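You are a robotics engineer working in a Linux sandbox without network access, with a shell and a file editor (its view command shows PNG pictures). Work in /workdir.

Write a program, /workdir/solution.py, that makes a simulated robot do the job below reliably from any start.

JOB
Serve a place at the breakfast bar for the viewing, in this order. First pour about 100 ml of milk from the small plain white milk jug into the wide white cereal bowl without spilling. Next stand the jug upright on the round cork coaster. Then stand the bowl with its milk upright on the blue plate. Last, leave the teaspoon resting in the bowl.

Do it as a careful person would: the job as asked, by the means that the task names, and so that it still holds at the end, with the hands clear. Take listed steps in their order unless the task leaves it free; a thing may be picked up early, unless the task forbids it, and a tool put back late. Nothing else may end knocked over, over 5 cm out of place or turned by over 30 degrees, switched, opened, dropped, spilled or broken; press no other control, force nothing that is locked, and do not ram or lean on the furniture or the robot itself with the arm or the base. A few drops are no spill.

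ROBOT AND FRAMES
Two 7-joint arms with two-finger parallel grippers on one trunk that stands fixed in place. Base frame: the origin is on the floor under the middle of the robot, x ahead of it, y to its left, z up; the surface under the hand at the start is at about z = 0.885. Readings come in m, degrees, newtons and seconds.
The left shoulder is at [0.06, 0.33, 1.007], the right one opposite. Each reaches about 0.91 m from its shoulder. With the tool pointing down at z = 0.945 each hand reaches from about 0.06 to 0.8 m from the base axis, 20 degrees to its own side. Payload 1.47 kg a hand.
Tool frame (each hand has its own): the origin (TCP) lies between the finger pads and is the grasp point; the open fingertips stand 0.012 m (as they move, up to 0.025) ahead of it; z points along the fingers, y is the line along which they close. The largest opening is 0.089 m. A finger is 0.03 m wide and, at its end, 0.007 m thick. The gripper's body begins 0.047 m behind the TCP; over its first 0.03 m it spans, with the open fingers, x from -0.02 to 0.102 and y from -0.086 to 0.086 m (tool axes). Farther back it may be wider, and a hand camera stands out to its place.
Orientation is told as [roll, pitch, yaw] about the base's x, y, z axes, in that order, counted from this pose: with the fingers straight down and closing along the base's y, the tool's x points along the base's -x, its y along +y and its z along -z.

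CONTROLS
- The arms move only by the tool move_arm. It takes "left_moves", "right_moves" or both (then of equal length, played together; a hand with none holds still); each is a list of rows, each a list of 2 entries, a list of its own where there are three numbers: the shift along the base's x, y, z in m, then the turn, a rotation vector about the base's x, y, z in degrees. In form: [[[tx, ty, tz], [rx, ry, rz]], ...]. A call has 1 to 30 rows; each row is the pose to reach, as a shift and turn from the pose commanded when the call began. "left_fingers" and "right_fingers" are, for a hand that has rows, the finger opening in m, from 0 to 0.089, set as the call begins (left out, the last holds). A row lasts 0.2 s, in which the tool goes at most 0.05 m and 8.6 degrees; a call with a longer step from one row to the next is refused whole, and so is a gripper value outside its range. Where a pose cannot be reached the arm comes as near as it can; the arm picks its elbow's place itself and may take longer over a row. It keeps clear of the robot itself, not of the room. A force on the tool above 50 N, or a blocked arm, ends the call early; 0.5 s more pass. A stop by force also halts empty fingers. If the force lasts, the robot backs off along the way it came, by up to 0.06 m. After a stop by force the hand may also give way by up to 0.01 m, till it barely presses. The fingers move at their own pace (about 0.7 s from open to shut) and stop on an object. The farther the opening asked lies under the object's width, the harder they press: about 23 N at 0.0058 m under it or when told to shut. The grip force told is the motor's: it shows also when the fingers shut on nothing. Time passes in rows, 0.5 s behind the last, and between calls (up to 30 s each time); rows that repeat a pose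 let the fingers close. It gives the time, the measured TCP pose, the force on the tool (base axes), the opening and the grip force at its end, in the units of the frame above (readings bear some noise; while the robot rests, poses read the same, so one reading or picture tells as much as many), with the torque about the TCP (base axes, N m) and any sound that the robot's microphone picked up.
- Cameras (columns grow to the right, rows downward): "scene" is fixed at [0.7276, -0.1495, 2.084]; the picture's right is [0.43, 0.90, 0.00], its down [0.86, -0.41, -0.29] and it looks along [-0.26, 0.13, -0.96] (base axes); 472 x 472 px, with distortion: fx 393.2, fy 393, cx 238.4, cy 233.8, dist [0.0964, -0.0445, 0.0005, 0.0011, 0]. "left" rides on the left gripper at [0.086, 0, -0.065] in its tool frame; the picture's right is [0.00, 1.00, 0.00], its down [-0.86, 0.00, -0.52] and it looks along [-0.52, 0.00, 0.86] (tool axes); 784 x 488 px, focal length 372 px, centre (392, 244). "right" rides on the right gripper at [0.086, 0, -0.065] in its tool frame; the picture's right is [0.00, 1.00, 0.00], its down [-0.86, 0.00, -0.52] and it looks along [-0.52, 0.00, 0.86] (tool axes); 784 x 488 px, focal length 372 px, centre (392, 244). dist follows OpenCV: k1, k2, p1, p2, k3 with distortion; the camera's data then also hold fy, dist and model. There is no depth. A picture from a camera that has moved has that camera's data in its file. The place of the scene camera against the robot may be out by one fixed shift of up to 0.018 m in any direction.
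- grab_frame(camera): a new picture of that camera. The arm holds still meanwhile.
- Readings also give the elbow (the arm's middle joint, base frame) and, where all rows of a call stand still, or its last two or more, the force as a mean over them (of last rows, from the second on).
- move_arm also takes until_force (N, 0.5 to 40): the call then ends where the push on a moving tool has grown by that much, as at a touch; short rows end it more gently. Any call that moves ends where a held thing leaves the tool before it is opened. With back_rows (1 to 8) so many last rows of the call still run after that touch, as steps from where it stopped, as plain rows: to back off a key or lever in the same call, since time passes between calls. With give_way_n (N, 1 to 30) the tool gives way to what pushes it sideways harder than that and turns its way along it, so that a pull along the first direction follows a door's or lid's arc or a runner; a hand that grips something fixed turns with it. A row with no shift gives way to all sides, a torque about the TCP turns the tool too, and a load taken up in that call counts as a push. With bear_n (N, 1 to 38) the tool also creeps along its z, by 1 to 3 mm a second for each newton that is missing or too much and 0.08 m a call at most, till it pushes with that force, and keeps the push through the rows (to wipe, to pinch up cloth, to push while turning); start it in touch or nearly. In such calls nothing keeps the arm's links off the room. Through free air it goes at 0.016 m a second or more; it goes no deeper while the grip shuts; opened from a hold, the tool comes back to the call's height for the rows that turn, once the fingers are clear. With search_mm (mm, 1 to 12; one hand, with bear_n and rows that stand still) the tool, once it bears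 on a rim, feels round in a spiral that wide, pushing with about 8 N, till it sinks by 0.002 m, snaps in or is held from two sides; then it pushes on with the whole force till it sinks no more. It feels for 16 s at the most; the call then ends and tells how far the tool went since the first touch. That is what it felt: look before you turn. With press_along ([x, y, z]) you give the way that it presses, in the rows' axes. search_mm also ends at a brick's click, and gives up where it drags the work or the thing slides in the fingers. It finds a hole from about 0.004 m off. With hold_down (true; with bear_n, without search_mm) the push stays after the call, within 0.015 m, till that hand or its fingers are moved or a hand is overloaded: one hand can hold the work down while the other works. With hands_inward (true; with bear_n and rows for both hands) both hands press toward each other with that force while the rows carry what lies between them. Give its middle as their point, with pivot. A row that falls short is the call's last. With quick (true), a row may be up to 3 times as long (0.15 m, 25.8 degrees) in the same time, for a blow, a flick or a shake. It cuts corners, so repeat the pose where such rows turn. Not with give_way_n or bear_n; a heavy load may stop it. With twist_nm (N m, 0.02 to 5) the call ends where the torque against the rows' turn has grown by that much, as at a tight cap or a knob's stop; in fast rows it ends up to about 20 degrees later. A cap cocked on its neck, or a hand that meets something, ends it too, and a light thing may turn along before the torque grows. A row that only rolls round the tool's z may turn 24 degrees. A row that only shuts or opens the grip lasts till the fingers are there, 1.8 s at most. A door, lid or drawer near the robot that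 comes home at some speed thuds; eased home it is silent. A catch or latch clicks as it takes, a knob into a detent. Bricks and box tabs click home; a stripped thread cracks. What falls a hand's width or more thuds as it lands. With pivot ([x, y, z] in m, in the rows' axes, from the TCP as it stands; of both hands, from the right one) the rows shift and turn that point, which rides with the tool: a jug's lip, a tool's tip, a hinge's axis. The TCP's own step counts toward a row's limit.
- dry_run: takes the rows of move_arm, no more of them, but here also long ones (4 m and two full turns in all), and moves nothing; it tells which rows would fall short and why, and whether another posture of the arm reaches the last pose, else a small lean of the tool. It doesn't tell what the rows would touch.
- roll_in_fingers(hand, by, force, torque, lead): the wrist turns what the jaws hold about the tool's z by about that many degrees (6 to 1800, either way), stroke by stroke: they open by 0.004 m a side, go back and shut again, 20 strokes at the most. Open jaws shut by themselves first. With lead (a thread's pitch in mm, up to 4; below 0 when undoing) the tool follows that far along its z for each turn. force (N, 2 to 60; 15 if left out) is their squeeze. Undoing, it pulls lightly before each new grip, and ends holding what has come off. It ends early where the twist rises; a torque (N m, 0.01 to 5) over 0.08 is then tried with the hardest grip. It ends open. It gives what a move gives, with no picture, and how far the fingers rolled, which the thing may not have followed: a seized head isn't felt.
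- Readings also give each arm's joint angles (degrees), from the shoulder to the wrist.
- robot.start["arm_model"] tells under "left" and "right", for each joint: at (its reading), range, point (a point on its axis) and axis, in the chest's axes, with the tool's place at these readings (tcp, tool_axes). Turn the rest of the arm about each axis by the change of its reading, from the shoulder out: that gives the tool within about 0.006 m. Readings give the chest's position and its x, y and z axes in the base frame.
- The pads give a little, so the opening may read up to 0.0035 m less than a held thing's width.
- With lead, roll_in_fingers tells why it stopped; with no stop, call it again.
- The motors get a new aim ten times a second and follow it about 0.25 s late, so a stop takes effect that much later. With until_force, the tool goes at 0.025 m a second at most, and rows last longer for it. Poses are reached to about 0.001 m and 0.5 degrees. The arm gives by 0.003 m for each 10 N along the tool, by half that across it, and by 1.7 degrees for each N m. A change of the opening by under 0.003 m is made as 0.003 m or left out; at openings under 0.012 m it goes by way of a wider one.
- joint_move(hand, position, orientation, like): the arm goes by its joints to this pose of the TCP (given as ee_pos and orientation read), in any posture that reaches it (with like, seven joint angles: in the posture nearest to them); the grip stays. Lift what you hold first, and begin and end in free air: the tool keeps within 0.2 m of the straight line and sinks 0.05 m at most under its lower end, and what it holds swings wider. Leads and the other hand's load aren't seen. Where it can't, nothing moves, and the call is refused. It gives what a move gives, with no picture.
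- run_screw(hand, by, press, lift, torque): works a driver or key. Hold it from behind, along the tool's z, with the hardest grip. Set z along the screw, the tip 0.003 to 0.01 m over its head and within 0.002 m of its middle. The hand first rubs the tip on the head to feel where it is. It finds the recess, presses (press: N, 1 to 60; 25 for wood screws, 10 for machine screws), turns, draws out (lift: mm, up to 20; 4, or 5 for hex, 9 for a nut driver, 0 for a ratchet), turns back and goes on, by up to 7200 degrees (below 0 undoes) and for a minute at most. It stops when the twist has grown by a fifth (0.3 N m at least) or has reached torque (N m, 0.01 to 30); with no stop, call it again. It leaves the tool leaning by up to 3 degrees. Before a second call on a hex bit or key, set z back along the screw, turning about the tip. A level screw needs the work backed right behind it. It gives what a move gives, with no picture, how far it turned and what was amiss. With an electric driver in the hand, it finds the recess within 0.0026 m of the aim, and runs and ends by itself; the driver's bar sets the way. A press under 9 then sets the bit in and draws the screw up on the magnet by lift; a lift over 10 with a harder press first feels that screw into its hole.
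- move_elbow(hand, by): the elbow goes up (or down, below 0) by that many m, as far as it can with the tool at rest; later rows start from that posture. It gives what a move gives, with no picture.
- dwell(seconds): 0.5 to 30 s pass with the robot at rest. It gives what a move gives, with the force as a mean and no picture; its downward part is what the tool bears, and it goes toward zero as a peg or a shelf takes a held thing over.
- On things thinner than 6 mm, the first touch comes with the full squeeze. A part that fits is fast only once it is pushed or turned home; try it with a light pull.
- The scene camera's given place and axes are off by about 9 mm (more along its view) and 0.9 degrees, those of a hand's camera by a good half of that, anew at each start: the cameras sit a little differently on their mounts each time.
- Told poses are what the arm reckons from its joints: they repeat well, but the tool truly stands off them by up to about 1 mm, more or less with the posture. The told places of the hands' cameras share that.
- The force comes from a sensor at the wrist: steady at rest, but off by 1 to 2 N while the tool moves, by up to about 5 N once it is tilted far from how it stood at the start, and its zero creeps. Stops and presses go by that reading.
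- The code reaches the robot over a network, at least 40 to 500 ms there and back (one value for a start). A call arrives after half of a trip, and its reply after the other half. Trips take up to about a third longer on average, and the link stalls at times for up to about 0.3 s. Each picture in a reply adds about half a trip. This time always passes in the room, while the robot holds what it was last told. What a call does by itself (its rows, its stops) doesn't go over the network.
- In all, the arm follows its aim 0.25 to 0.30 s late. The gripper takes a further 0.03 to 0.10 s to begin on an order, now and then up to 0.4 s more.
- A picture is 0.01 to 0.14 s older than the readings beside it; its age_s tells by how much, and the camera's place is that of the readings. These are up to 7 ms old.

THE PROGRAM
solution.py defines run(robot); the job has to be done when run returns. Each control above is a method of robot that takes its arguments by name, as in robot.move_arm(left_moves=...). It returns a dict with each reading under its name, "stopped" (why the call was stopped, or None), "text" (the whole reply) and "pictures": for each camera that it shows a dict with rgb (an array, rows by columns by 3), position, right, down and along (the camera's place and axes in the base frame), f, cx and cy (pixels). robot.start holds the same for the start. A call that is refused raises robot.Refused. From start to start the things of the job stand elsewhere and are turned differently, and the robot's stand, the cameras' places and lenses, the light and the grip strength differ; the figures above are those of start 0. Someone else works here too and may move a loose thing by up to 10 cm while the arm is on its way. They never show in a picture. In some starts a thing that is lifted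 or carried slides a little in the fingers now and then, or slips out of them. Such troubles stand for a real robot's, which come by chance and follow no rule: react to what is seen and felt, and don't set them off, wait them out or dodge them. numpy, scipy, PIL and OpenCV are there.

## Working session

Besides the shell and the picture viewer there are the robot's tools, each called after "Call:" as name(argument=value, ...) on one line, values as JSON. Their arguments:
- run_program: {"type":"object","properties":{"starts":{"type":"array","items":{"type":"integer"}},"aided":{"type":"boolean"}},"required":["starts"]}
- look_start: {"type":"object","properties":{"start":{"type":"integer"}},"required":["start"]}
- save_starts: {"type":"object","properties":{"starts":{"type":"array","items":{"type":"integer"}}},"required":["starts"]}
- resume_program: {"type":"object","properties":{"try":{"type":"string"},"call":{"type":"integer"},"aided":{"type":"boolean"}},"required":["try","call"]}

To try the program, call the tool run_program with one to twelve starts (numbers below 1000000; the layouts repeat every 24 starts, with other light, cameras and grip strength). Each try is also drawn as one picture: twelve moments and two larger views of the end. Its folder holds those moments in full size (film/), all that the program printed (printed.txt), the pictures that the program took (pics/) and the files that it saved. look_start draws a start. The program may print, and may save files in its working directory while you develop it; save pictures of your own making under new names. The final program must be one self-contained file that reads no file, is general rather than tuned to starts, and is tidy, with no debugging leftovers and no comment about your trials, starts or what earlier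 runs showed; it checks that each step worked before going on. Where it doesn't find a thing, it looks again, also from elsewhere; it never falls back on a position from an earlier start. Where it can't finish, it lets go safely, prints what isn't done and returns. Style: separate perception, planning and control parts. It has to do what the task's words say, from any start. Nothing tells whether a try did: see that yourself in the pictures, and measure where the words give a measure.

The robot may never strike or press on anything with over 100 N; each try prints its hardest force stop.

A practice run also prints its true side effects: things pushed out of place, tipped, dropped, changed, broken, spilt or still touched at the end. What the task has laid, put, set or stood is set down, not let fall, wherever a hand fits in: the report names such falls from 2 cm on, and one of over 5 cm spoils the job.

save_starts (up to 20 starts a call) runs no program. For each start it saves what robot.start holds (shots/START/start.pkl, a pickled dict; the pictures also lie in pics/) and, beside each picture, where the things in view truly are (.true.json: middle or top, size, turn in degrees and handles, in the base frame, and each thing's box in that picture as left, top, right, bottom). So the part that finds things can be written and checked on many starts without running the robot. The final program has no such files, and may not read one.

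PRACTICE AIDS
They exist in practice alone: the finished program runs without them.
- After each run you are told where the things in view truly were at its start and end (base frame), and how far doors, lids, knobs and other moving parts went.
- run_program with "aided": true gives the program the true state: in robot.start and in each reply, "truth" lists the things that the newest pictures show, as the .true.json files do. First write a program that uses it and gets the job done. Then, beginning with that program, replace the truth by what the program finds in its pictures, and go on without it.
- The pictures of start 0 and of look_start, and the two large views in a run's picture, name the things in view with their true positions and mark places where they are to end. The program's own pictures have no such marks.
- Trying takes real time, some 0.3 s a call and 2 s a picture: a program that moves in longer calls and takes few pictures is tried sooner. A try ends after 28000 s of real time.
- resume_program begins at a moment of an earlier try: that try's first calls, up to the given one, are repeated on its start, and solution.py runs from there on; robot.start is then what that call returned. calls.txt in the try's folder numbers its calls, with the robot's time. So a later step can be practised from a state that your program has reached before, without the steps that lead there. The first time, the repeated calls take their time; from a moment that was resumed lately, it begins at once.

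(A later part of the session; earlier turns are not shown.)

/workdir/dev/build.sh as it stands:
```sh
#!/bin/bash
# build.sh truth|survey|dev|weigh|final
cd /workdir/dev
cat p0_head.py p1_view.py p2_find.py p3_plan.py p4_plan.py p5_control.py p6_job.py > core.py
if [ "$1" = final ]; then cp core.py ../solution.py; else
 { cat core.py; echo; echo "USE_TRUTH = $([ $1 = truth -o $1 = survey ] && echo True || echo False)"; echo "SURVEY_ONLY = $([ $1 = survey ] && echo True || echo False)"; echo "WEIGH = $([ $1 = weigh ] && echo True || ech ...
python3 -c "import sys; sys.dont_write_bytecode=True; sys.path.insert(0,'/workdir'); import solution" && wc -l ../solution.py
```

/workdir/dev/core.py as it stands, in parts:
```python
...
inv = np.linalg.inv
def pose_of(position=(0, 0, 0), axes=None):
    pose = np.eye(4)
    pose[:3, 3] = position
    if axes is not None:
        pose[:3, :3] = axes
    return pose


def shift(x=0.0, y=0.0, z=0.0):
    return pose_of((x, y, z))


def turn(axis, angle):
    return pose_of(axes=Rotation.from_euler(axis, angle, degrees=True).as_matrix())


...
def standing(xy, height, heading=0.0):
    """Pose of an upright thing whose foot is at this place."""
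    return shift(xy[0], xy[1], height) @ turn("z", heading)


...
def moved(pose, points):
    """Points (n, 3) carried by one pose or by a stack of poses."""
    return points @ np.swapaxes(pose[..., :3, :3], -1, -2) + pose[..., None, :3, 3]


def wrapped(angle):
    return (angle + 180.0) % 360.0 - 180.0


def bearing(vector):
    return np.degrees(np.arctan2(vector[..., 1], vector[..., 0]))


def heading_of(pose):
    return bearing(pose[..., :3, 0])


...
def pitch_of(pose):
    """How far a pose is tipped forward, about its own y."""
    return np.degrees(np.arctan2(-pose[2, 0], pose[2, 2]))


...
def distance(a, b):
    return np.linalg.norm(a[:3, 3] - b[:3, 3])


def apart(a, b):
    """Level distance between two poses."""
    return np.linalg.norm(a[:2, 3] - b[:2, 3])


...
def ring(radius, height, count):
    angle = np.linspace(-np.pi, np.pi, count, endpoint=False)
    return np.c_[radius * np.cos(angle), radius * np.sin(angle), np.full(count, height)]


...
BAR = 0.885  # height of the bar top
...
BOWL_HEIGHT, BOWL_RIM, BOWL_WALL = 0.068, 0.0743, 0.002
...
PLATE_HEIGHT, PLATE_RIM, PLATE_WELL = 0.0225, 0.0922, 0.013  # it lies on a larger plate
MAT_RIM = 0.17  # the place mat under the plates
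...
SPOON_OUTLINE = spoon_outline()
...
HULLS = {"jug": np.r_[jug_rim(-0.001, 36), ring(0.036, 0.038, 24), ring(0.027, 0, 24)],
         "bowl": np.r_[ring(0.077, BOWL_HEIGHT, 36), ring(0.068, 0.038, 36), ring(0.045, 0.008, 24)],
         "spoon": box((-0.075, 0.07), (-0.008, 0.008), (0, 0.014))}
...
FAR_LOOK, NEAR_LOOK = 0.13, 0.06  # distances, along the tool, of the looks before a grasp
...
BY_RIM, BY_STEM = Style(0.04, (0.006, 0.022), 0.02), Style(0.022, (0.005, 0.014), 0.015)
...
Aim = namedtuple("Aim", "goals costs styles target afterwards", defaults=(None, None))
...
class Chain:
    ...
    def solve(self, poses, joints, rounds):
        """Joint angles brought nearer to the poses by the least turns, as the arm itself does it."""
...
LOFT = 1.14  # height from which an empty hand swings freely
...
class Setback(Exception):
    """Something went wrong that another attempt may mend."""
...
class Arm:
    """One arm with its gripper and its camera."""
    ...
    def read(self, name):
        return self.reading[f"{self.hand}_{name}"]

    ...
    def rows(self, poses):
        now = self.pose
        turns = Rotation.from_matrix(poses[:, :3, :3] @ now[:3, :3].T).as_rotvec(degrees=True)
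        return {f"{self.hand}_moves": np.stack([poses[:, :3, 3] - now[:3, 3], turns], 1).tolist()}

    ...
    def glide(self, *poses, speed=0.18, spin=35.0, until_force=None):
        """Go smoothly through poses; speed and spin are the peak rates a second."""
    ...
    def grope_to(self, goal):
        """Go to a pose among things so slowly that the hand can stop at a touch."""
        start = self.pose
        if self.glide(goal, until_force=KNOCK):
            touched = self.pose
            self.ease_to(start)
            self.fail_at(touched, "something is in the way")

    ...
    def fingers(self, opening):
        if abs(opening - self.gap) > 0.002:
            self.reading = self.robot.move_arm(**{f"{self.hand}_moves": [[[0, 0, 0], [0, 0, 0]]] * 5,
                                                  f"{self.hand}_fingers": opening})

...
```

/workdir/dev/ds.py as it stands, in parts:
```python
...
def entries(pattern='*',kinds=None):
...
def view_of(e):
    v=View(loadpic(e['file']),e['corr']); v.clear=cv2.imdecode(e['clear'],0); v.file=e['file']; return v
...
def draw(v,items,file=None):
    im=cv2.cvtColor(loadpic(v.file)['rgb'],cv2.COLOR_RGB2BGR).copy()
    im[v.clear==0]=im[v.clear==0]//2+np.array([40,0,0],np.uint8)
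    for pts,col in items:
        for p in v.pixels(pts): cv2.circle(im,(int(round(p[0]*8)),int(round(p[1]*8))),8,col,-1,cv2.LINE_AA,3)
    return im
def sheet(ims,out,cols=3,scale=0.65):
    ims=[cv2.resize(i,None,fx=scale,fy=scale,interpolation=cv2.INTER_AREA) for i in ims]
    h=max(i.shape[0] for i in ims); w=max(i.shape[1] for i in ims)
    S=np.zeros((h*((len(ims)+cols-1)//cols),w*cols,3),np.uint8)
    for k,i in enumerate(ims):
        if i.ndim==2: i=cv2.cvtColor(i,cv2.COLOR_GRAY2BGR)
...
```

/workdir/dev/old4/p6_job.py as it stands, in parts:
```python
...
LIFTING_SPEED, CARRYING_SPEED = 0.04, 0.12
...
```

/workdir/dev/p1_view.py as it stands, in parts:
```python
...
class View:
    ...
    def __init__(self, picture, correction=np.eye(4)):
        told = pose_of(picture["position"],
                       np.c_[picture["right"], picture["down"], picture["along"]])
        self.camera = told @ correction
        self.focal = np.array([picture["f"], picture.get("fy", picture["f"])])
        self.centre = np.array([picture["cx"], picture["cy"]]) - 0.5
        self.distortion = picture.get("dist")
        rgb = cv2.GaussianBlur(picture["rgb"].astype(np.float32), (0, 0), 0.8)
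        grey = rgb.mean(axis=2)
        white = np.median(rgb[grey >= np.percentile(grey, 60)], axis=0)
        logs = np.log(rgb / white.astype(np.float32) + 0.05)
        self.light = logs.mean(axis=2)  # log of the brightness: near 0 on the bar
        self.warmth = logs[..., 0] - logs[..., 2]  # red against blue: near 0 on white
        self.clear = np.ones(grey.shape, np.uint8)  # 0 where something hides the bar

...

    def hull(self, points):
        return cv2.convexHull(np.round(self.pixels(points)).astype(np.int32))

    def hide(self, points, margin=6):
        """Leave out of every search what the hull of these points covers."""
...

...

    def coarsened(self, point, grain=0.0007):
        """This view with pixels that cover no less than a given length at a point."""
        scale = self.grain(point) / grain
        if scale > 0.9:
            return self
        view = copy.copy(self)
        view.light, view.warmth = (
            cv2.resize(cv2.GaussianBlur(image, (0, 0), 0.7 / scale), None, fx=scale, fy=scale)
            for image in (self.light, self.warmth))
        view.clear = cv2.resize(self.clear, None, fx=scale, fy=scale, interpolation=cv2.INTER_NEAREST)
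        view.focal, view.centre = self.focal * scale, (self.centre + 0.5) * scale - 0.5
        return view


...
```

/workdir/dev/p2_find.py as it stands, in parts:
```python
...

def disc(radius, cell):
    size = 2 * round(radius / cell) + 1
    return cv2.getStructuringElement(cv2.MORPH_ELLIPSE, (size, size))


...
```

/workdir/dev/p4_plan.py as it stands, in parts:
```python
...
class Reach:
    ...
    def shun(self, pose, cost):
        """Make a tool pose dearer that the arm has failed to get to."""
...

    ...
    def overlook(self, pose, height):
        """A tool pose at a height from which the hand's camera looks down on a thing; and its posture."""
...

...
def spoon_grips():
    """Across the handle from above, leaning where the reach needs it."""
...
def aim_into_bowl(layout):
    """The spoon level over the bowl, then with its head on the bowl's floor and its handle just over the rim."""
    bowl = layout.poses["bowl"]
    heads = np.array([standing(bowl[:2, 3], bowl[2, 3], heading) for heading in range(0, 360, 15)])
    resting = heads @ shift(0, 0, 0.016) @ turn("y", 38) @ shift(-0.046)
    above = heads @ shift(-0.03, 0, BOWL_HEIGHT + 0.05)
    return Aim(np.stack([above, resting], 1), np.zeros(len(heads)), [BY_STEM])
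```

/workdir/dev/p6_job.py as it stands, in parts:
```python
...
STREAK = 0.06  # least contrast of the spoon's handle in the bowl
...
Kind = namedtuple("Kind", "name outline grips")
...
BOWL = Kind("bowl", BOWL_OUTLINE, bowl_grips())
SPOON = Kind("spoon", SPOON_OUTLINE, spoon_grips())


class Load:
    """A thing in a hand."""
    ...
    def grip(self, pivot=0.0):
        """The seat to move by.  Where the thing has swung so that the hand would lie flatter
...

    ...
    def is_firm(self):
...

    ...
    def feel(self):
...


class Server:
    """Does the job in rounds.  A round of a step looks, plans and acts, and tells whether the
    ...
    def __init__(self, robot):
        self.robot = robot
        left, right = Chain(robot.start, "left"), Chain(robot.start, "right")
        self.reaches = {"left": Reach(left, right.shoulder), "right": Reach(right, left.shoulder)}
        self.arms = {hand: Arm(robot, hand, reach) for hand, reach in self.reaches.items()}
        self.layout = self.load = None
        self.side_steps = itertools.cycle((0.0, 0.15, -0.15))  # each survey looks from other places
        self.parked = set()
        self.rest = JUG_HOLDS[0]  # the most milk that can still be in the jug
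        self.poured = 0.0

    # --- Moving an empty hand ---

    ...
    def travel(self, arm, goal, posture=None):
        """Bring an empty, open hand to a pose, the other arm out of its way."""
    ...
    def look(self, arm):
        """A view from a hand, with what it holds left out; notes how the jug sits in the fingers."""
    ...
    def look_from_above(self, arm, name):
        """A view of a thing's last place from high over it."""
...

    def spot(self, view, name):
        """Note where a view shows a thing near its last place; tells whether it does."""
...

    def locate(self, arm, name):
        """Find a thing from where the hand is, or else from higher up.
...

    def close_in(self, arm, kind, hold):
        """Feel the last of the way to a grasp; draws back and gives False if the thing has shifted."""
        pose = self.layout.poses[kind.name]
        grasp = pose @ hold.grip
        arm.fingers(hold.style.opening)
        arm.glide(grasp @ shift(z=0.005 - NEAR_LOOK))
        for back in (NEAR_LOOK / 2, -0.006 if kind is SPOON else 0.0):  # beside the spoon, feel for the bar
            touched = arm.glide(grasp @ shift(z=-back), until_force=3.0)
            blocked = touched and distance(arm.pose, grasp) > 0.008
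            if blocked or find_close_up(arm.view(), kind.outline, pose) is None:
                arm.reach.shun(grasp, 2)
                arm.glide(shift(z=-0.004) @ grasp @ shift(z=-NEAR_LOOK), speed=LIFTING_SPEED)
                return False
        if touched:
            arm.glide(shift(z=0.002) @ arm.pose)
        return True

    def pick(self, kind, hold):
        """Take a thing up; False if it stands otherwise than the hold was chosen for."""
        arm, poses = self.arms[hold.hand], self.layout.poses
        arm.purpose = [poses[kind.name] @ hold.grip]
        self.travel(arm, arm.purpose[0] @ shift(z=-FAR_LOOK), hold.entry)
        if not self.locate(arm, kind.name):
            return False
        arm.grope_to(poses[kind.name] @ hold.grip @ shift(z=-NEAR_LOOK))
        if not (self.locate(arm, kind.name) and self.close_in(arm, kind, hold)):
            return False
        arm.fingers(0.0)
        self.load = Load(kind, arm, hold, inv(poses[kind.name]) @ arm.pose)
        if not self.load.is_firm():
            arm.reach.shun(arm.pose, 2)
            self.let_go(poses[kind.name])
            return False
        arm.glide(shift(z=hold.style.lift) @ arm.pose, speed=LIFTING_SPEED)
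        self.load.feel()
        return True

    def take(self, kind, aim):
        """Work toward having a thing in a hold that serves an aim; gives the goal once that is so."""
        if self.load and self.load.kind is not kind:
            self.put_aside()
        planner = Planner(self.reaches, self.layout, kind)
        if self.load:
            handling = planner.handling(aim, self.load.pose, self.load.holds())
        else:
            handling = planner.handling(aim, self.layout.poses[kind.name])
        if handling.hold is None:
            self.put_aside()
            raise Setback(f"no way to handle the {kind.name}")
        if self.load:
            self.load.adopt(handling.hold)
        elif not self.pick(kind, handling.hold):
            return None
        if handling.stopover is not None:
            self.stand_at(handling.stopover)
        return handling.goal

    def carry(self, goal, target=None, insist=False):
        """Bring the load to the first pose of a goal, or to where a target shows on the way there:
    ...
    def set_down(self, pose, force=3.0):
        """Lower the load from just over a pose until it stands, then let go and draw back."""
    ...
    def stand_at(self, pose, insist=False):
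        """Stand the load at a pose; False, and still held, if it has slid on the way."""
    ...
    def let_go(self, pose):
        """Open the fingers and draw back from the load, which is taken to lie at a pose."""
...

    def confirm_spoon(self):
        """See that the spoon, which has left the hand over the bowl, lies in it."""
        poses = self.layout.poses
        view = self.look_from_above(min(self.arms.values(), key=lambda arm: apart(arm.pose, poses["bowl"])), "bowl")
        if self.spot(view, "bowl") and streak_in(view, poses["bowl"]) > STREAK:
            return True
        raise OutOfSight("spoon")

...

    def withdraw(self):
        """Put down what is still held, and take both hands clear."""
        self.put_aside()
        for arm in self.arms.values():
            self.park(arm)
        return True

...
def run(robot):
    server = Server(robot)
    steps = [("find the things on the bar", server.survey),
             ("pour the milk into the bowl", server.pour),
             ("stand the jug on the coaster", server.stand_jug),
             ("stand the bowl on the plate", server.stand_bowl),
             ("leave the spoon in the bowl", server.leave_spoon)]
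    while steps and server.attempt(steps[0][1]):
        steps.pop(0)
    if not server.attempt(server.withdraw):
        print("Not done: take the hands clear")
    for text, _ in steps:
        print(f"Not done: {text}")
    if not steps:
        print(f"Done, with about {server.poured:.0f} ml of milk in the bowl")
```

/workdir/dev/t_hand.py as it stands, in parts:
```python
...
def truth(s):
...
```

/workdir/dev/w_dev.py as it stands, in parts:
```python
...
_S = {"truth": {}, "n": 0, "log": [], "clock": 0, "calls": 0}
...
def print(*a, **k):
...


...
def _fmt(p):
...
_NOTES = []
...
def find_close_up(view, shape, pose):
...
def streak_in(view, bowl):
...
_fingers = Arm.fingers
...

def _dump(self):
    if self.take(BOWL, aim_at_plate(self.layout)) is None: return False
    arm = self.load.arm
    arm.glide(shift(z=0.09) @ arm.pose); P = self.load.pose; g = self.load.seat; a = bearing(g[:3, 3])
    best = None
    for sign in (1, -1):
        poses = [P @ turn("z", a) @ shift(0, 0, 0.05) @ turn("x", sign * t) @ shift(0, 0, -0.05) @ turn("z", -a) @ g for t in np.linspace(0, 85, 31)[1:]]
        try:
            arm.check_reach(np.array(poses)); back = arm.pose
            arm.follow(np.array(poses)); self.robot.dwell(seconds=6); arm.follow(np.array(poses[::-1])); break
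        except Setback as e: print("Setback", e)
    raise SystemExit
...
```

```bash
cd /workdir/runs/035_start84 && grep -n -A32 "PLAN spoon" detail.txt | head -70 | cut -c1-170; ls pics | sed -n '80,100p' | tr '\n' ' '; cat ../../dev/ds.py; grep -A12 "PLAN spoon" ../035_start71/detail.txt | cut -c1-150 | head -40
```

```text
103:[153] t=290 PLAN spoon left pitch 75 skew 0 cost 1.5 goal (0.5837,0.1081,1.018) h-105
104-   [159] pic38 spoon:  (0.7296,0.3659,0.885) h-26 s0.72 d3 err [-1.4  0.9  0. ] 1
105-   [161] pic39 spoon:  (0.7327,0.3649,0.885) h-27 s0.74 d3 err [ 1.7 -0.1  0. ] 0
106-   [165] pic40 close spoon 0.86 d0.6 true-exp [-1.6 -0.6  0. ] -0 tilt 0
107-   [167] pic41 close spoon 0.72 d0.9 true-exp [-1.6 -0.6  0. ] -0 tilt 0
108-   [169] shut gap 0.0079 force 28.0 F [0.2, -0.1, 0.5] z 0.9165
109-   [170] way 0.36/0.27 s0.5 foot mm [ 15  15  15  33  65  94 103 103 103 107 122 133] [ -4  18  22  83   8  79 -89]
110-   STOPPED stopped in row 11 (left hand): the held thing left the tool; the commanded pose is now the measured one
111-Setback: stopped in row 11 (left hand): the held thing left the tool; the commanded pose is now the measured one
112:[177] t=331 PLAN spoon left pitch 75 skew 0 cost 1.5 goal (0.5837,0.1081,1.018) h-105
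113-   [182] pic42 spoon: MISS (0.6823,0.2121,0.885) h-1 s0.43 d20 err [-2.7 -1.9  3. ] 9
114-   [186] pic43 spoon:  (0.6825,0.2143,0.885) h-10 s0.53 d18 err [-2.5  0.3  3. ] 0
115:[186] t=347 PLAN spoon left pitch 72 skew -34 cost 3.4 goal (0.5500,0.0641,1.018) h30
116-   [190] pic44 spoon:  (0.6832,0.2153,0.885) h-9 s0.53 d1 err [-1.8  1.3  3. ] 1
117-   [192] pic45 spoon:  (0.6850,0.2227,0.885) h-18 s0.52 d8 err [0.  8.7 3. ] -8
118-   [196] pic46 close spoon 0.80 d0.5 true-exp [ 2.6 -8.2 -3. ] 8 tilt 176
119-   [198] pic47 close spoon 0.43 d2.1 true-exp [ 2.7 -5.1 -9. ] 14 tilt 171
120-   [200] shut gap 0.0000 force 22.3 F [0.1, -0.3, 0.1] z 0.9205
121:[204] t=378 PLAN spoon left pitch 90 skew 180 cost 2.2 goal (0.5837,0.1081,1.018) h-105
122-   [210] pic48 spoon: MISS (0.6849,0.2184,0.885) h-1 s0.36 d4 err [-1.1  5.4  3. ] -5
123-   [214] pic49 spoon:  (0.6844,0.2135,0.885) h6 s0.46 d9 err [-1.6  0.5  3. ] 2
124:[214] t=397 PLAN spoon left pitch 90 skew 180 cost 1.9 goal (0.5610,0.0532,1.018) h60
125-   [218] pic50 spoon: MISS (0.6852,0.2124,0.885) h6 s0.31 d1 err [-0.8 -0.6  3. ] 2
126-   [222] pic51 spoon:  (0.6838,0.2121,0.885) h5 s0.43 d2 err [-2.2 -0.9  3. ] 1
127:[222] t=414 PLAN spoon left pitch 90 skew 180 cost 2.0 goal (0.5610,0.0532,1.018) h60
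128-   [226] pic52 spoon: MISS (0.6851,0.2118,0.885) h6 s0.36 d1 err [-0.9 -1.2  3. ] 2
129-   [230] pic53 spoon:  (0.6839,0.2121,0.885) h5 s0.45 d0 err [-2.1 -0.9  3. ] 1
130:[230] t=432 PLAN spoon left pitch 90 skew 180 cost 2.0 goal (0.5610,0.0532,1.018) h60
131-   [234] pic54 spoon: MISS (0.6850,0.2121,0.885) h6 s0.37 d1 err [-1.  -0.9  3. ] 2
132-   [238] pic55 spoon:  (0.6839,0.2126,0.885) h5 s0.44 d0 err [-2.1 -0.4  3. ] 1
133:[238] t=449 PLAN spoon left pitch 90 skew 180 cost 2.0 goal (0.5610,0.0532,1.018) h60
134-   [242] pic56 spoon: MISS (0.6852,0.2119,0.885) h7 s0.36 d1 err [-0.8 -1.1  3. ] 3
135-   [246] pic57 spoon:  (0.6839,0.2122,0.885) h5 s0.46 d0 err [-2.1 -0.8  3. ] 1
136:[246] t=467 PLAN spoon left pitch 90 skew 180 cost 2.0 goal (0.5610,0.0532,1.018) h60
137-   [250] pic58 spoon: MISS (0.6853,0.2120,0.885) h7 s0.32 d1 err [-0.7 -1.   3. ] 3
138-   [254] pic59 spoon:  (0.6840,0.2122,0.885) h5 s0.47 d0 err [-2.  -0.8  3. ] 1
139:[254] t=484 PLAN spoon left pitch 90 skew 180 cost 2.0 goal (0.5610,0.0532,1.018) h60
140-   [258] pic60 spoon: MISS (0.6849,0.2120,0.885) h6 s0.33 d1 err [-1.1 -1.   3. ] 2
141-   [262] pic61 spoon:  (0.6839,0.2126,0.885) h5 s0.46 d0 err [-2.1 -0.4  3. ] 1
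142:[262] t=502 PLAN spoon left pitch 90 skew 180 cost 2.0 goal (0.5610,0.0532,1.018) h60
143-   [266] pic62 spoon: MISS (0.6846,0.2122,0.885) h6 s0.33 d1 err [-1.4 -0.8  3. ] 2
144-   [270] pic63 spoon:  (0.6839,0.2127,0.885) h5 s0.45 d0 err [-2.1 -0.3  3. ] 1
145:[270] t=519 PLAN spoon left pitch 90 skew 180 cost 2.0 goal (0.5610,0.0532,1.018) h60
146-   [274] pic64 spoon: MISS (0.6814,0.2115,0.885) h5 s0.32 d3 err [-4.6 -1.5  3. ] 1
147-   [278] pic65 spoon:  (0.6836,0.2125,0.885) h5 s0.45 d0 err [-2.4 -0.5  3. ] 1
148:[278] t=537 PLAN spoon left pitch 90 skew 180 cost 2.0 goal (0.5610,0.0532,1.018) h60
149-   [282] pic66 spoon: MISS (0.6848,0.2122,0.885) h6 s0.35 d1 err [-1.2 -0.8  3. ] 2
150-   [286] pic67 spoon:  (0.6840,0.2125,0.885) h5 s0.46 d0 err [-2.  -0.5  3. ] 1
151:[286] t=554 PLAN spoon left pitch 90 skew 180 cost 2.0 goal (0.5610,0.0532,1.018) h60
152-   [290] pic68 spoon: MISS (0.6822,0.2115,0.885) h5 s0.31 d2 err [-3.8 -1.5  3. ] 1
153-   [294] pic69 spoon: MISS (0.6837,0.2127,0.885) h5 s0.43 d0 err [-2.3 -0.3  3. ] 1
154-Setback: the spoon isn't where it should be
155-   [322] SWING [ 17.   0.   3.  73. -12.  73.  20.] [6.4, 0.4, 14.0, 72.7, -12.8, 73.2, 20.6]
156-Setback: can't find the spoon
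157:[327] t=674 PLAN spoon left pitch 90 skew 180 cost 2.0 goal (0.5610,0.0532,1.018) h60
158-   [331] pic85 spoon: MISS (0.6850,0.2123,0.885) h6 s0.34 d1 err [-1.  -0.7  3. ] 2
159-   [335] pic86 spoon:  (0.6840,0.2126,0.885) h5 s0.46 d0 err [-2.  -0.4  3. ] 1
160:[335] t=694 PLAN spoon left pitch 90 skew 180 cost 2.0 goal (0.5610,0.0532,1.018) h60
161-   [339] pic87 spoon: MISS (0.6840,0.2122,0.885) h5 s0.35 d0 err [-2.  -0.8  3. ] 1
162-   [343] pic88 spoon: MISS (0.6837,0.2123,0.885) h5 s0.42 d0 err [-2.3 -0.7  3. ] 1
163-Setback: the spoon isn't where it should be
164-   [363] pic94 spoon:  (0.6842,0.2117,0.885) h-1 s0.55 d104 err [-1.8 -1.3  3. ] -5
165-   map 56 1187
166:[363] t=759 PLAN spoon left pitch 90 skew 180 cost 2.4 goal (0.5610,0.0532,1.018) h60
167-   [368] pic98 spoon: MISS (0.6840,0.2125,0.885) h6 s0.34 d1 err [-2.  -0.5  3. ] 2
168-   [372] pic99 spoon: MISS (0.6849,0.2121,0.885) h5 s0.43 d1 err [-1.1 -0.9  3. ] 1
169-Setback: the spoon isn't where it should be
170-   [378] SWING [ 17.   0.   3.  73. -12.  73.  20.] [9.3, 0.6, 11.1, 72.6, -12.6, 73.0, 20.6]
171-   [381] pic102 spoon:  (0.6854,0.2141,0.885) h-1 s0.53 d107 err [-0.6  1.1  3. ] -5
172-   map 57 819
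183_right.png 189_left.json 189_left.png 192_left.json 192_left.png 196_left.json 196_left.png 198_left.json 198_left.png 215_left.json 215_left.png 219_left.json 219_left.png 223_left.json 223_left.png 226_left.json 226_left.png 230_left.json 230_left.png 232_left.json 232_left.png import glob,pickle,os,sys,time,json
import numpy as np,cv2
from util import loadpic
NAMES = {"jug": "milk jug", "bowl": "cereal bowl", "coaster": "coaster", "plate": "side plate", "spoon": "teaspoon"}
def load_core():
    g={}
    exec(''.join(open(f'/workdir/dev/{p}.py').read() for p in ['p0_head','p1_view','p2_find','p3_plan','p4_plan']),g); return g
globals().update(load_core())
np.set_printoptions(precision=4,suppress=True,linewidth=170)
def pics(run):
    return [x for x in sorted(glob.glob(run+'/pics/*.png'),key=lambda p:int(os.path.basename(p).split('_')[0])) if '/000_' not in x]
def entries(pattern='*',kinds=None):
    for run in sorted(glob.glob('/workdir/runs/'+pattern)):
        if not os.path.exists(run+'/log.pkl'): continue
        P=pics(run)
        for e in pickle.load(open(run+'/log.pkl','rb')):
            if kinds and e['kind'] not in kinds: continue
            e['run']=run; e['name']=os.path.basename(run)
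            if 'n' in e:
                if e['n']>len(P): continue
                e['file']=P[e['n']-1]
            yield e
def view_of(e):
    v=View(loadpic(e['file']),e['corr']); v.clear=cv2.imdecode(e['clear'],0); v.file=e['file']; return v
def true_pose(name,t):
    if name == "jug":
        return standing(t["centre"], t["foot_top_z"][0], t["yaw"] + 180) @ shift(0.0175)
    return standing(t["centre"], BAR if name in ("plate", "coaster") else t["foot_top_z"][0], t["yaw"] if name == "spoon" else 0)
def draw(v,items,file=None):
    im=cv2.cvtColor(loadpic(v.file)['rgb'],cv2.COLOR_RGB2BGR).copy()
    im[v.clear==0]=im[v.clear==0]//2+np.array([40,0,0],np.uint8)
    for pts,col in items:
        for p in v.pixels(pts): cv2.circle(im,(int(round(p[0]*8)),int(round(p[1]*8))),8,col,-1,cv2.LINE_AA,3)
    return im
def sheet(ims,out,cols=3,scale=0.65):
    ims=[cv2.resize(i,None,fx=scale,fy=scale,interpolation=cv2.INTER_AREA) for i in ims]
    h=max(i.shape[0] for i in ims); w=max(i.shape[1] for i in ims)
    S=np.zeros((h*((len(ims)+cols-1)//cols),w*cols,3),np.uint8)
    for k,i in enumerate(ims):
        if i.ndim==2: i=cv2.cvtColor(i,cv2.COLOR_GRAY2BGR)
        S[k//cols*h:k//cols*h+i.shape[0],k%cols*w:k%cols*w+i.shape[1]]=i
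    cv2.imwrite('/workdir/pics/'+out,S)
def crop(v,c,half,pts=(),size=240,stretch=True,text=''):
    im=cv2.cvtColor(loadpic(v.file)['rgb'],cv2.COLOR_RGB2BGR)
    p=v.pixels(c); r=half/v.grain(c); k=size/2/r
    M=np.array([[k,0,size/2-k*p[0]],[0,k,size/2-k*p[1]]]); o=cv2.warpAffine(im,M,(size,size),flags=cv2.INTER_CUBIC)
    if stretch:
        m=cv2.warpAffine(v.clear,M,(size,size))>0; lo,hi=np.percentile(o[m],[10,99]) if m.any() else (0,255); o=np.clip((o-lo*.9)*255/(hi-lo*.9),0,255).astype(np.uint8).copy()
    for P,col in pts:
        for q in (v.pixels(P) if P.shape[1]==3 else P)@M[:,:2].T+M[:,2]: cv2.circle(o,tuple(np.round(q).astype(int)),0,col,-1)
    cv2.putText(o,text,(2,12),0,.42,(0,0,255),1)
    return o

def last_of(e,name,noise=0.002):
    if len(e['args'])==2: return e['args']
    c,half,foot=e['args']; t=e['truth'].get(NAMES[name]); rng=np.random.default_rng(e['n'])
    h=heading_of(true_pose(name,t))+rng.normal()*2 if t and half<.5 else 0
    return standing(c+rng.normal(size=2)*noise*(half<.5),foot,h),half
[162] t=301 PLAN spoon left pitch 72 skew -146 cost 3.6 goal (0.6735,0.1358,1.017) h150
   [167] pic44 spoon:  (0.7702,0.4734,0.885) h148 s0.70 d19 err [-0.8  0.4  0. ] 0
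[167] t=311 PLAN spoon left pitch 72 skew -146 cost 3.5 goal (0.6735,0.1358,1.017) h150
   [173] pic45 spoon:  (0.7702,0.4734,0.885) h148 s0.71 d0 err [-0.8  0.4  0. ] 0
   [175] pic46 spoon:  (0.7703,0.4732,0.885) h148 s0.74 d0 err [-0.7  0.2  0. ] 0
   [179] pic47 close spoon 0.88 d0.3 true-exp [-0.7 -0.2  0. ] -0 tilt 0
   [181] pic48 close spoon 0.87 d1.7 true-exp [-0.7 -0.2  0. ] -0 tilt 0
   [183] shut gap 0.0063 force 27.0 F [-0.2, 0.8, -0.4] z 0.9177
   [184] way 0.40/0.35 s1.1 foot mm [ 15  15  15  15  25  37  69 102 102 102 111 132] [ 18  23   4  79 -10  62  -4]
   STOPPED stopped in row 7 (left hand): the held thing left the tool; the commanded pose is now the measured one
Setback: stopped in row 7 (left hand): the held thing left the tool; the commanded pose is now the measured one
[191] t=349 PLAN spoon left pitch 75 skew 180 cost 3.4 goal (0.6398,0.1218,1.017) h75
   [196] pic49 spoon:  (0.7732,0.4617,0.885) h152 s0.58 d41 err [0.2 3.7 3. ] 3
[196] t=358 PLAN spoon left pitch 72 skew -146 cost 3.5 goal (0.6735,0.1358,1.017) h150
   [202] pic50 spoon:  (0.7725,0.4573,0.885) h151 s0.63 d5 err [-0.5 -0.7  3. ] 2
   [204] pic51 spoon:  (0.7726,0.4584,0.885) h151 s0.75 d1 err [-0.4  0.4  3. ] 2
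   [208] pic52 close spoon 0.82 d0.3 true-exp [-0.6  0.2 -3. ] -2 tilt 13
   [210] pic53 close spoon 0.79 d0.3 true-exp [-0.6  0.2 -3. ] -2 tilt 13
   [212] shut gap 0.0063 force 27.6 F [0.1, 0.9, -1.1] z 0.9176
   [213] way 0.39/0.34 s1.1 foot mm [ 15  15  15  15  36  49  81 102 102 102 112 132] [ 18  23   4  79 -10  63  -4]
   pic54 held spoon tilt 11/0 off [ 2.  1. -4.] gap 0.0063
   [216] pic54 bowl:  (0.6488,0.1502,0.899) h0 s0.61 d1 err [ 0.8 -0.8  0.9] 0
   [219] release spoon dz -1.8 gap 0.0063
   [226] pic55 bowl:  (0.6465,0.1517,0.899) h0 s0.93 d3 err [-1.5  0.7  1. ] 0
   pic55 spoon in bowl 0.6059626
Done, with about 98 ml of milk in the bowl
```

```bash
cd /workdir/dev && cat > t_drop.py <<'EOF'
from ds import *
ims=[]
for e in entries(sys.argv[1],['spoon','close']):
    if e['n'] in map(int,sys.argv[2:]):
        v=view_of(e); ims.append(draw(v,[(moved(e['out'][0],SPOON_OUTLINE.points)[::3],(0,0,255))] if e['out'][0] is not None else []))
sheet(ims,'drop.png',2,0.8)
EOF
python3 t_drop.py 035_start84 42 43 45 47 50 51
```

```text
(no output)
```

View /workdir/pics/drop.png

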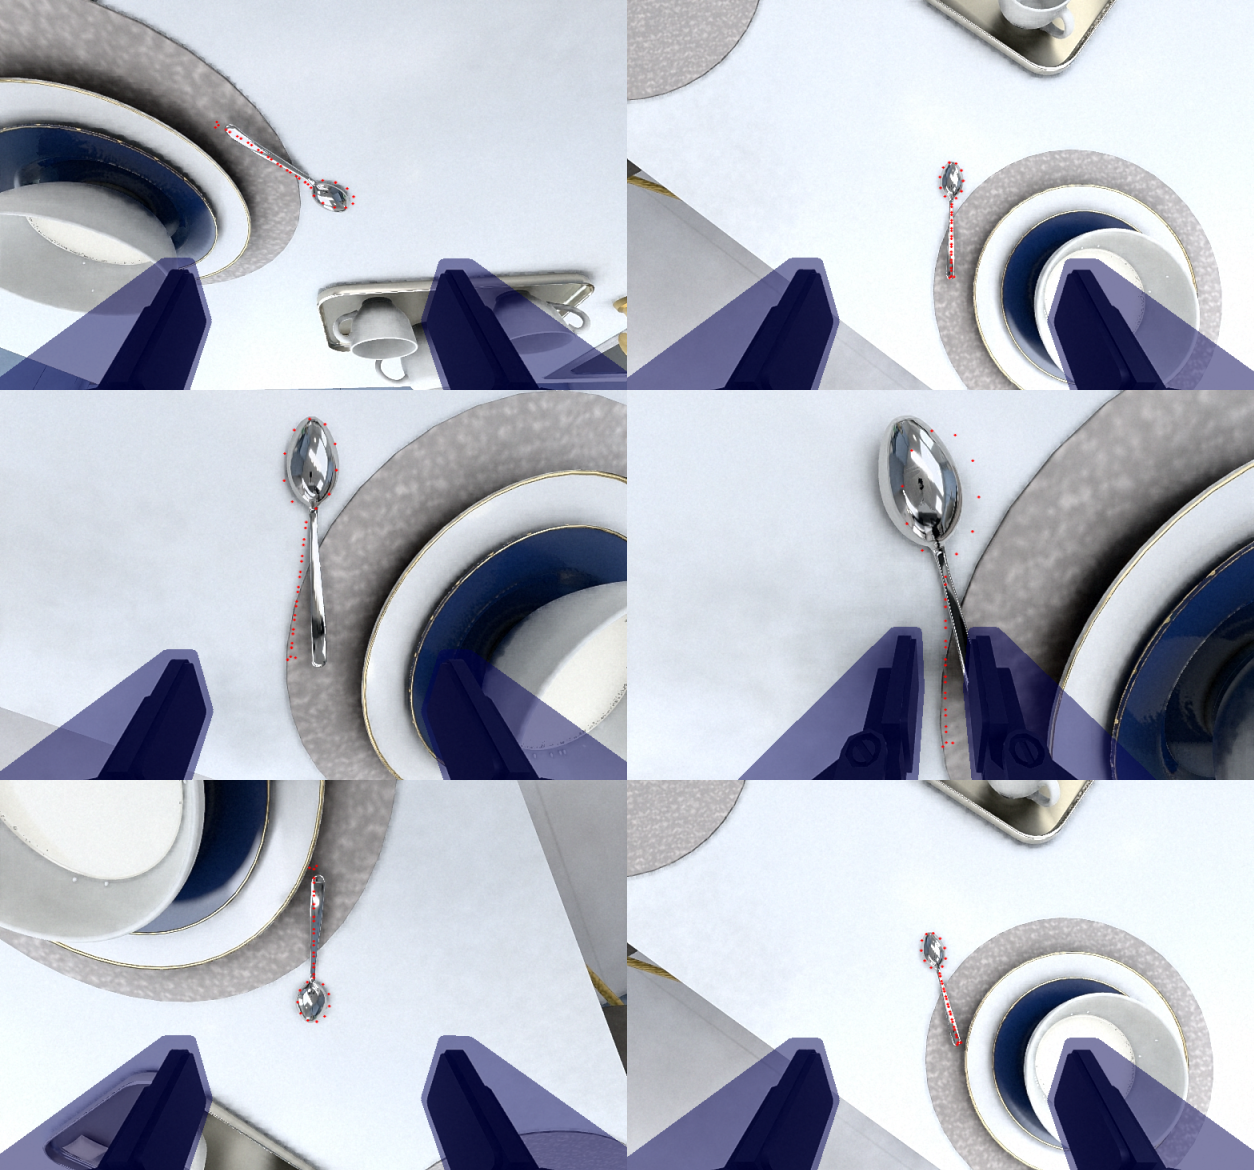

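```bash
cd /workdir/runs && ls -d */ | wc -l; for f in $(grep -l "left the tool" */detail.txt */printed.txt 2>/dev/null | xargs -n1 dirname | sort -u); do g=$f/detail.txt; [ -f $g ] || g=$f/printed.txt; grep -E "PLAN|STOPPED.*left the tool" $g | grep -B1 "STOPPED" | grep -v '^--' | sed -E 's/.*PLAN (\w+) \w+ pitch ([0-9-]+).*/\1 p\2/; s/.*in row ([0-9]+).*/row \1;/' | tr '\n' ' ' | sed "s/^/$f: /"; echo; done; ls -d */ | sed 's/.*start//' | sort -u | wc -l; grep -l "PLAN spoon" */detail.txt | sed 's/.*start//' | sort -u | wc -l
```

```text
96
011_start52: jug p43 row 4; 
011_start58: jug p43 row 5; jug p43 row 9; 


018_start52: jug p33 row 9; 
020_start61: jug p50 row 9; jug p50 row 8; 
027_start2: spoon p90 row 7; 
027_start6: spoon p90 row 18; 
028_start6: jug p33 row 4; 
029_start6: jug p33 row 11; 
030_start5: spoon p90 row 1; 
033_start71: spoon p70 row 14; 
033_start83: jug p43 row 9; jug p43 row 13; 
035_start71: spoon p72 row 7; 
035_start84: spoon p75 row 11; 
48
24
```

```bash
cd /workdir/dev && python3 - <<'EOF'
def sub(path, old, new):
    s=open(path).read(); assert s.count(old)==1, (path, s.count(old), old[:60]); open(path,'w').write(s.replace(old,new))
sub('p1_view.py','''        told = pose_of(picture["position"],
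                       np.c_[picture["right"], picture["down"], picture["along"]])
        self.camera = told @ correction
''','''        self.told = pose_of(picture["position"], np.c_[picture["right"], picture["down"], picture["along"]])
        self.camera = self.told @ correction
''')
sub('p1_view.py','''    def hull(self, points):
''','''    def ray(self, pixel):
        """The direction in which a hand's camera sees a pixel."""
        ray = self.camera[:3, :3] @ np.r_[(pixel - self.centre) / self.focal, 1]
        return ray / np.linalg.norm(ray)

    def hull(self, points):
''')
sub('p1_view.py','''    def coarsened(self, point, grain=0.0007):
''','''    def change_since(self, backdrop):
        """How much each pixel differs from an earlier view from nearly the same place."""
        earlier = copy.copy(backdrop)
        earlier.camera = backdrop.told @ inv(self.told) @ self.camera
        marks = ring(0.1, BAR + PLATE_HEIGHT, 4) + (*self.camera[:2, 3], 0)
        warp = cv2.getPerspectiveTransform(*(view.pixels(marks).astype(np.float32) for view in (earlier, self)))
        before, clear = (cv2.warpPerspective(image, warp, self.light.shape[::-1])
                         for image in (np.exp(earlier.light), earlier.clear))
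        now, square = np.exp(self.light), np.ones((3, 3), np.uint8)
        change = np.maximum(now - cv2.dilate(before, square), cv2.erode(before, square) - now)
        return change * cv2.erode(clear & self.clear, square, iterations=2)

    def coarsened(self, point, grain=0.0007):
''')
sub('p2_find.py','''def disc(radius, cell):
''','''def ends_of_change(view, backdrop):
    """Pixels of the broad and the narrow end of the largest thing that has come into a view; or None."""
    changed = view.change_since(backdrop) > 0.06
    labels = cv2.connectedComponents(cv2.dilate(changed.astype(np.uint8), disc(10, 1)))[1] * changed
    sizes = np.bincount(labels[changed], minlength=1)
    if sizes.max() < 100:
        return None
    pixels = np.argwhere(labels == sizes.argmax())[:, ::-1]
    centre = pixels.mean(axis=0)
    axis = np.linalg.svd(pixels - centre, full_matrices=False)[2][0]
    along = (pixels - centre) @ axis
    return centre + np.outer(sorted((along.min(), along.max()), key=abs), axis)


def crossing(views, pixels):
    """The point that some views show at these pixels."""
    across = [np.eye(3) - np.outer(view.ray(pixel), view.ray(pixel)) for view, pixel in zip(views, pixels)]
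    return np.linalg.solve(sum(across), sum(part @ view.camera[:3, 3] for part, view in zip(across, views)))


def find_fallen_spoon(views, backdrops):
    """The pose of a spoon, on whatever ground, that wasn't there in earlier views from the same places; or None."""
    ends = [ends_of_change(view, backdrop) for view, backdrop in zip(views, backdrops)]
    if any(pair is None for pair in ends):
        return None
    head, tail = (crossing(views, pixels) for pixels in zip(*ends))
    length = np.linalg.norm(head - tail)
    if not 0.08 < length < 0.18:
        return None
    slope = np.degrees(np.arcsin((tail - head)[2] / length))
    return shift(*(head + tail) / 2) @ turn("z", bearing(head - tail)) @ turn("y", slope) @ shift(z=-0.006)


def disc(radius, cell):
''')
sub('p4_plan.py','''    above = heads @ shift(-0.03, 0, BOWL_HEIGHT + 0.05)
    return Aim(np.stack([above, resting], 1), np.zeros(len(heads)), [BY_STEM])''','''    above = heads @ shift(-0.03, 0, BOWL_HEIGHT + 0.05)
    askew = wrapped(heading_of(heads) - bearing((bowl - layout.poses["spoon"])[:2, 3]))
    return Aim(np.stack([above, resting], 1), np.abs(askew) / 30, [BY_STEM])


def lookouts(layout):
    """Two places, side by side, over which the spoon comes in above the plates."""
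    bowl = layout.poses["bowl"]
    way = standing(bowl[:2, 3], BAR, bearing((layout.poses["spoon"] - bowl)[:2, 3]))
    return [way @ shift(0.14, side) for side in (-0.06, 0.06)]''')
sub('p4_plan.py','''    """The spoon level over the bowl, then with its head on the bowl's floor and its handle just over the rim."""''',
'''    """The spoon level over the bowl, best come head first; then with its head on the bowl's floor and
    its handle just over the rim."""''')

sub('p6_job.py','''SPOON = Kind("spoon", SPOON_OUTLINE, spoon_grips())
''','''SPOON = Kind("spoon", SPOON_OUTLINE, spoon_grips())
FALLEN_SPOON = SPOON._replace(outline=None)  # among the plates its outline is lost: it is taken by feel
Backdrop = namedtuple("Backdrop", "arm pose posture view")
''')
sub('p6_job.py','''        self.poured = 0.0
''','''        self.poured = 0.0
        self.backdrops = []  # how the plates look without the spoon
''')
s=open('p6_job.py').read()
a=s.index("    def close_in"); b=s.index("    def take")
s=s[:a]+'''    def close_in(self, arm, kind, hold):
        """Go the last of the way to a grasp by eye and by touch; False if the thing has shifted."""
        poses = self.layout.poses
        if not self.locate(arm, kind.name):
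            return False
        arm.grope_to(poses[kind.name] @ hold.grip @ shift(z=-NEAR_LOOK))
        if not self.locate(arm, kind.name):
            return False
        grasp = poses[kind.name] @ hold.grip
        arm.fingers(hold.style.opening)
        arm.glide(grasp @ shift(z=0.005 - NEAR_LOOK))
        for back in (NEAR_LOOK / 2, -0.006 if kind is SPOON else 0.0):  # beside the spoon, feel for the bar
            touched = arm.glide(grasp @ shift(z=-back), until_force=3.0)
            blocked = touched and distance(arm.pose, grasp) > 0.008
            if blocked or find_close_up(arm.view(), kind.outline, poses[kind.name]) is None:
                arm.reach.shun(grasp, 2)
                arm.glide(shift(z=-0.004) @ grasp @ shift(z=-NEAR_LOOK), speed=LIFTING_SPEED)
                return False
        if touched:
            arm.glide(shift(z=0.002) @ arm.pose)
        return True

    def pick(self, kind, hold):
        """Take a thing up; False if it stands otherwise than the hold was chosen for."""
        arm, poses = self.arms[hold.hand], self.layout.poses
        grasp = poses[kind.name] @ hold.grip
        arm.purpose = [grasp]
        self.travel(arm, grasp @ shift(z=-FAR_LOOK), hold.entry)
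        if kind is FALLEN_SPOON:
            arm.fingers(hold.style.opening)
            if arm.glide(grasp @ shift(z=0.012), until_force=3.0):
                arm.glide(shift(z=0.0015) @ arm.pose)
        elif not self.close_in(arm, kind, hold):
            return False
        arm.fingers(0.0)
        self.load = Load(kind, arm, hold, inv(poses[kind.name]) @ arm.pose)
        if not self.load.is_firm():
            arm.reach.shun(arm.pose, 2)
            self.let_go(poses[kind.name])
            return False
        arm.glide(shift(z=hold.style.lift) @ arm.pose, speed=LIFTING_SPEED)
        self.load.feel()
        return True

'''+s[b:]
s=s.replace("if self.load and self.load.kind is not kind:","if self.load and self.load.kind.name != kind.name:")
a=s.index("    def confirm_spoon"); b=s.index("    def withdraw")
s=s[:a]+'''    def note_backdrops(self):
        for place in lookouts(self.layout):
            arm = min(self.arms.values(), key=lambda arm: apart(self.layout.poses["spoon"], shift(*arm.chain.shoulder)))
            pose, posture = arm.reach.overlook(place, LOFT)
            self.travel(arm, pose, posture)
            self.backdrops.append(Backdrop(arm, pose, posture, arm.view()))
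            self.backdrops[-1].view.hide(moved(self.layout.poses["spoon"], HULLS["spoon"]), margin=15)
        return True

    def spot_fallen_spoon(self):
        """Note where the spoon lies beside the bowl, if it does; tells whether."""
        poses, views = self.layout.poses, []
        for arm, pose, posture, _ in self.backdrops:
            self.travel(arm, pose, posture)
            views.append(arm.view())
        pose = find_fallen_spoon(views, [backdrop.view for backdrop in self.backdrops])
        if pose is None or apart(pose, poses["bowl"]) < BOWL_RIM:
            return False
        poses["spoon"] = pose
        return True

    def shows_spoon_in_bowl(self, arm):
        view = self.look_from_above(arm, "bowl")
        return self.spot(view, "bowl") and streak_in(view, self.layout.poses["bowl"]) > STREAK

    def leave_spoon(self):
        poses, kind = self.layout.poses, SPOON
        if not self.load and apart(poses["spoon"], poses["bowl"]) < MAT_RIM + 0.1:
            if self.spot_fallen_spoon():
                kind = FALLEN_SPOON
            elif self.shows_spoon_in_bowl(self.backdrops[0].arm):
                return True
        planned, goal = poses["bowl"], self.take(kind, aim_into_bowl(self.layout))
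        if goal is None:
            return False
        arm = self.load.arm
        self.carry(goal)
        if not self.locate(arm, "bowl"):
            return False
        resting = shift(*(poses["bowl"] - planned)[:2, 3]) @ goal[-1]
        arm.glide(shift(z=0.04) @ resting @ self.load.grip())
        self.load.feel()
        self.set_down(resting, force=1.5)
        return self.shows_spoon_in_bowl(arm)

'''+s[b:]
s=s.replace('''             ("leave the spoon in the bowl", server.leave_spoon)]''','''             ("look over the plates", server.note_backdrops),
             ("leave the spoon in the bowl", server.leave_spoon)]''')
open('p6_job.py','w').write(s)

# wrapper: forced drops
sub('w_dev.py','''def _dump(self):''','''_ffs = find_fallen_spoon
def find_fallen_spoon(views, backdrops):
    r = _ffs(views, backdrops); t = views[0].truth.get("teaspoon") or views[1].truth.get("teaspoon")
    _S["log"].append(dict(kind="fallen", ns=[v.n for v in views + backdrops], corrs=[v.corr for v in views + backdrops], clears=[cv2.imencode(".png", v.clear)[1] for v in views + backdrops], truth=t, out=r, bowl=_S["server"].layout.poses["bowl"]))
    m = (r @ shift(z=0.006))[:3, 3] if r is not None else None
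    tz = t and np.array([*t["centre"][:2], np.mean(t["foot_top_z"])])
    print(f"   [{_S['calls']}] pic{views[0].n} FALLEN", r is not None and f"{_fmt(r)} slope {pitch_of(r):.0f}", t and f"true r{np.linalg.norm(tz[:2]-_S['server'].layout.poses['bowl'][:2,3]):.3f} z{np.array(t['foot_top_z'])-BAR} tilt {t['tilt']} yaw {t['yaw']}", t and r is not None and f"err {((m-tz)*1000).round()}")
    _NOTES.append("fallen" + ("" if r is not None else "None")); return r
_init = Server.__init__
def _in(self, robot): _init(self, robot); _S["server"] = self; _S["rng"] = np.random.default_rng(int(abs(robot.start["left_ee_pos"][0]) * 1e4)); _S["drops"] = DROP
Server.__init__ = _in
_fo2 = Arm.follow
def _fd(self, poses, until_force=None):
    sv = _S["server"]; L = sv.load
    if _S["drops"] and L and L.kind.name == "spoon" and not until_force and _S.get("armed"):
        r = np.linalg.norm((poses @ inv(L.seat))[:, :2, 3] - sv.layout.poses["bowl"][:2, 3], axis=1)
        k = np.flatnonzero(r < _S["armed"])
        if len(k) and len(poses) > 5:
            k = max(k[0] - 2, 0); _S["armed"] = 0; _S["drops"] -= 1
            if k: _fo2(self, poses[:k])
            self.reading = self.robot.move_arm(**self.rows(poses[k:k + 3]), **{f"{self.hand}_fingers": 0.02})
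            _fingers(self, 0.0); _NOTES.append("DROP")
            raise Setback("forced: left the tool")
    return _fo2(self, poses, until_force)
Arm.follow = _fd
_ls = Server.leave_spoon
_pick = Server.pick
def _pk_(self, kind, hold):
    r = _pick(self, kind, hold)
    if kind.name == "spoon":
        _NOTES.append(f"pick{self.arms[hold.hand].gap*1000:.0f}" if r else "nopick")
        if r and _S["drops"]:
            if kind is FALLEN_SPOON:
                arm = self.load.arm; arm.glide(shift(z=0.04) @ arm.pose); self.look(arm)
                self.stand_at(_S["spoon0"] @ turn("z", _S["rng"].uniform(-60, 60)), insist=True); return False
            _S.setdefault("spoon0", self.layout.poses["spoon"]); _S["armed"] = _S["rng"].uniform(0.07, 0.21)
    return r
Server.pick = _pk_
if DROP:
    Server.pour = Server.stand_jug = lambda self: True
    MOST_ROUNDS, MOST_SETBACKS = 40, 14


def _dump(self):''')
sub('build.sh','''cat w_dev.py; }''','''echo "DROP = $([ $1 = drop ] && echo ${2:-3} || echo 0)"; cat w_dev.py; }''')
EOF
./build.sh drop 3
```

```text
2235 ../solution.py
```

Call:
run_program(starts=[88], aided=true)

```text
start 88: the program ran to its end; ended at 1199 s after 551 calls; force stops 0; side effects: none; picture: runs/036_start88/film.png
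truly, at the start (base frame, m): milk jug middle [0.806, 0.098, 0.935], turned -7.0 degrees; cereal bowl middle [0.385, -0.228, 0.919], turned 62.0 degrees; coaster middle [0.797, -0.139, 0.888], turned -139.0 degrees; side plate middle [0.45, 0.115, 0.903], turned -90.0 degrees; teaspoon middle [0.441, 0.41, 0.892], turned 27.0 degrees; round place mat middle [0.45, 0.805, 0.887], turned -90.0 degrees; tap lever middle [0.74, 0.694, 0.966], turned to 0.0 degrees (shut 0.0, open 50.0); teacup middle [0.695, 0.56, 0.92], turned 110.0 degrees; washing-up liquid pump middle [0.688, 0.88, 1.043], slid to -0.0 (shut 0.0, open 0.013); washing-up liquid bottle middle [0.675, 0.88, 0.946], turned -90.0 degrees; teapot lid middle [0.81, 0.453, 0.992], turned -90.0 degrees; teacup middle [0.695, 0.35, 0.92], turned -110.0 degrees; tea tray middle [0.76, 0.455, 0.893], turned -90.0 degrees; teapot middle [0.81, 0.455, 0.936], turned -90.0 degrees; tea bag middle [0.831, 0.595, 0.894]
truly, at the end (base frame, m): milk jug middle [0.806, 0.098, 0.935], turned -7.0 degrees; cereal bowl middle [0.45, 0.114, 0.932], turned 77.0 degrees; coaster middle [0.797, -0.139, 0.888], turned -139.0 degrees; side plate middle [0.45, 0.115, 0.903], turned -90.0 degrees; teaspoon middle [0.45, 0.411, 0.89], turned 71.0 degrees
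truly, parts that move: tap lever turns from 0 (shut) to 50 (open) degrees: 0 at the start, 0 to 0 on the way, 0 at the end; washing-up liquid pump slides from 0 (shut) to 13 (open) mm: -0 at the start, -0 to -0 on the way, -0 at the end
Setback: stopped in row 9 (left hand): the held thing left the tool; the commanded pose is now the measured one
Setback: forced: left the tool
Setback: stopped in row 3 (left hand): the held thing left the tool; the commanded pose is now the measured one
Not done: leave the spoon in the bowl
pick8 fallen pick8 nopick nopick close-spoon@28:0.32 nopick close-spoon@32:0.49 nopick pick8 DROP fallen pick8 fallen pick8 close-spoon@45:0.40 nopick nopick nopick spoon@55:miss0.27 nopick spoon@58:miss0.27 nopick spoon@61:miss0.27 nopick spoon@64:miss0.28 nopick spoon@67:miss0.30 nopick spoon@70:miss0.29 nopick spoon@73:miss0.29 nopick spoon@76:miss0.26 nopick spoon@79:miss0.32 nopick spoon@82:miss0.32 nopick spoon@85:miss0.32 nopick spoon@88:miss0.26 nopick spoon@90:miss0.42 nopick spoon@93:miss0.28 nopick spoon@96:miss0.30 nopick spoon@99:miss0.29 nopick spoon@102:miss0.29 nopick spoon@105:miss0.30 nopick spoon@107:miss0.43 nopick spoon@110:miss0.30 nopick spoon@113:miss0.27 nopick spoon
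clock 1198.6 calls 551 pics 135 cpu 168
```

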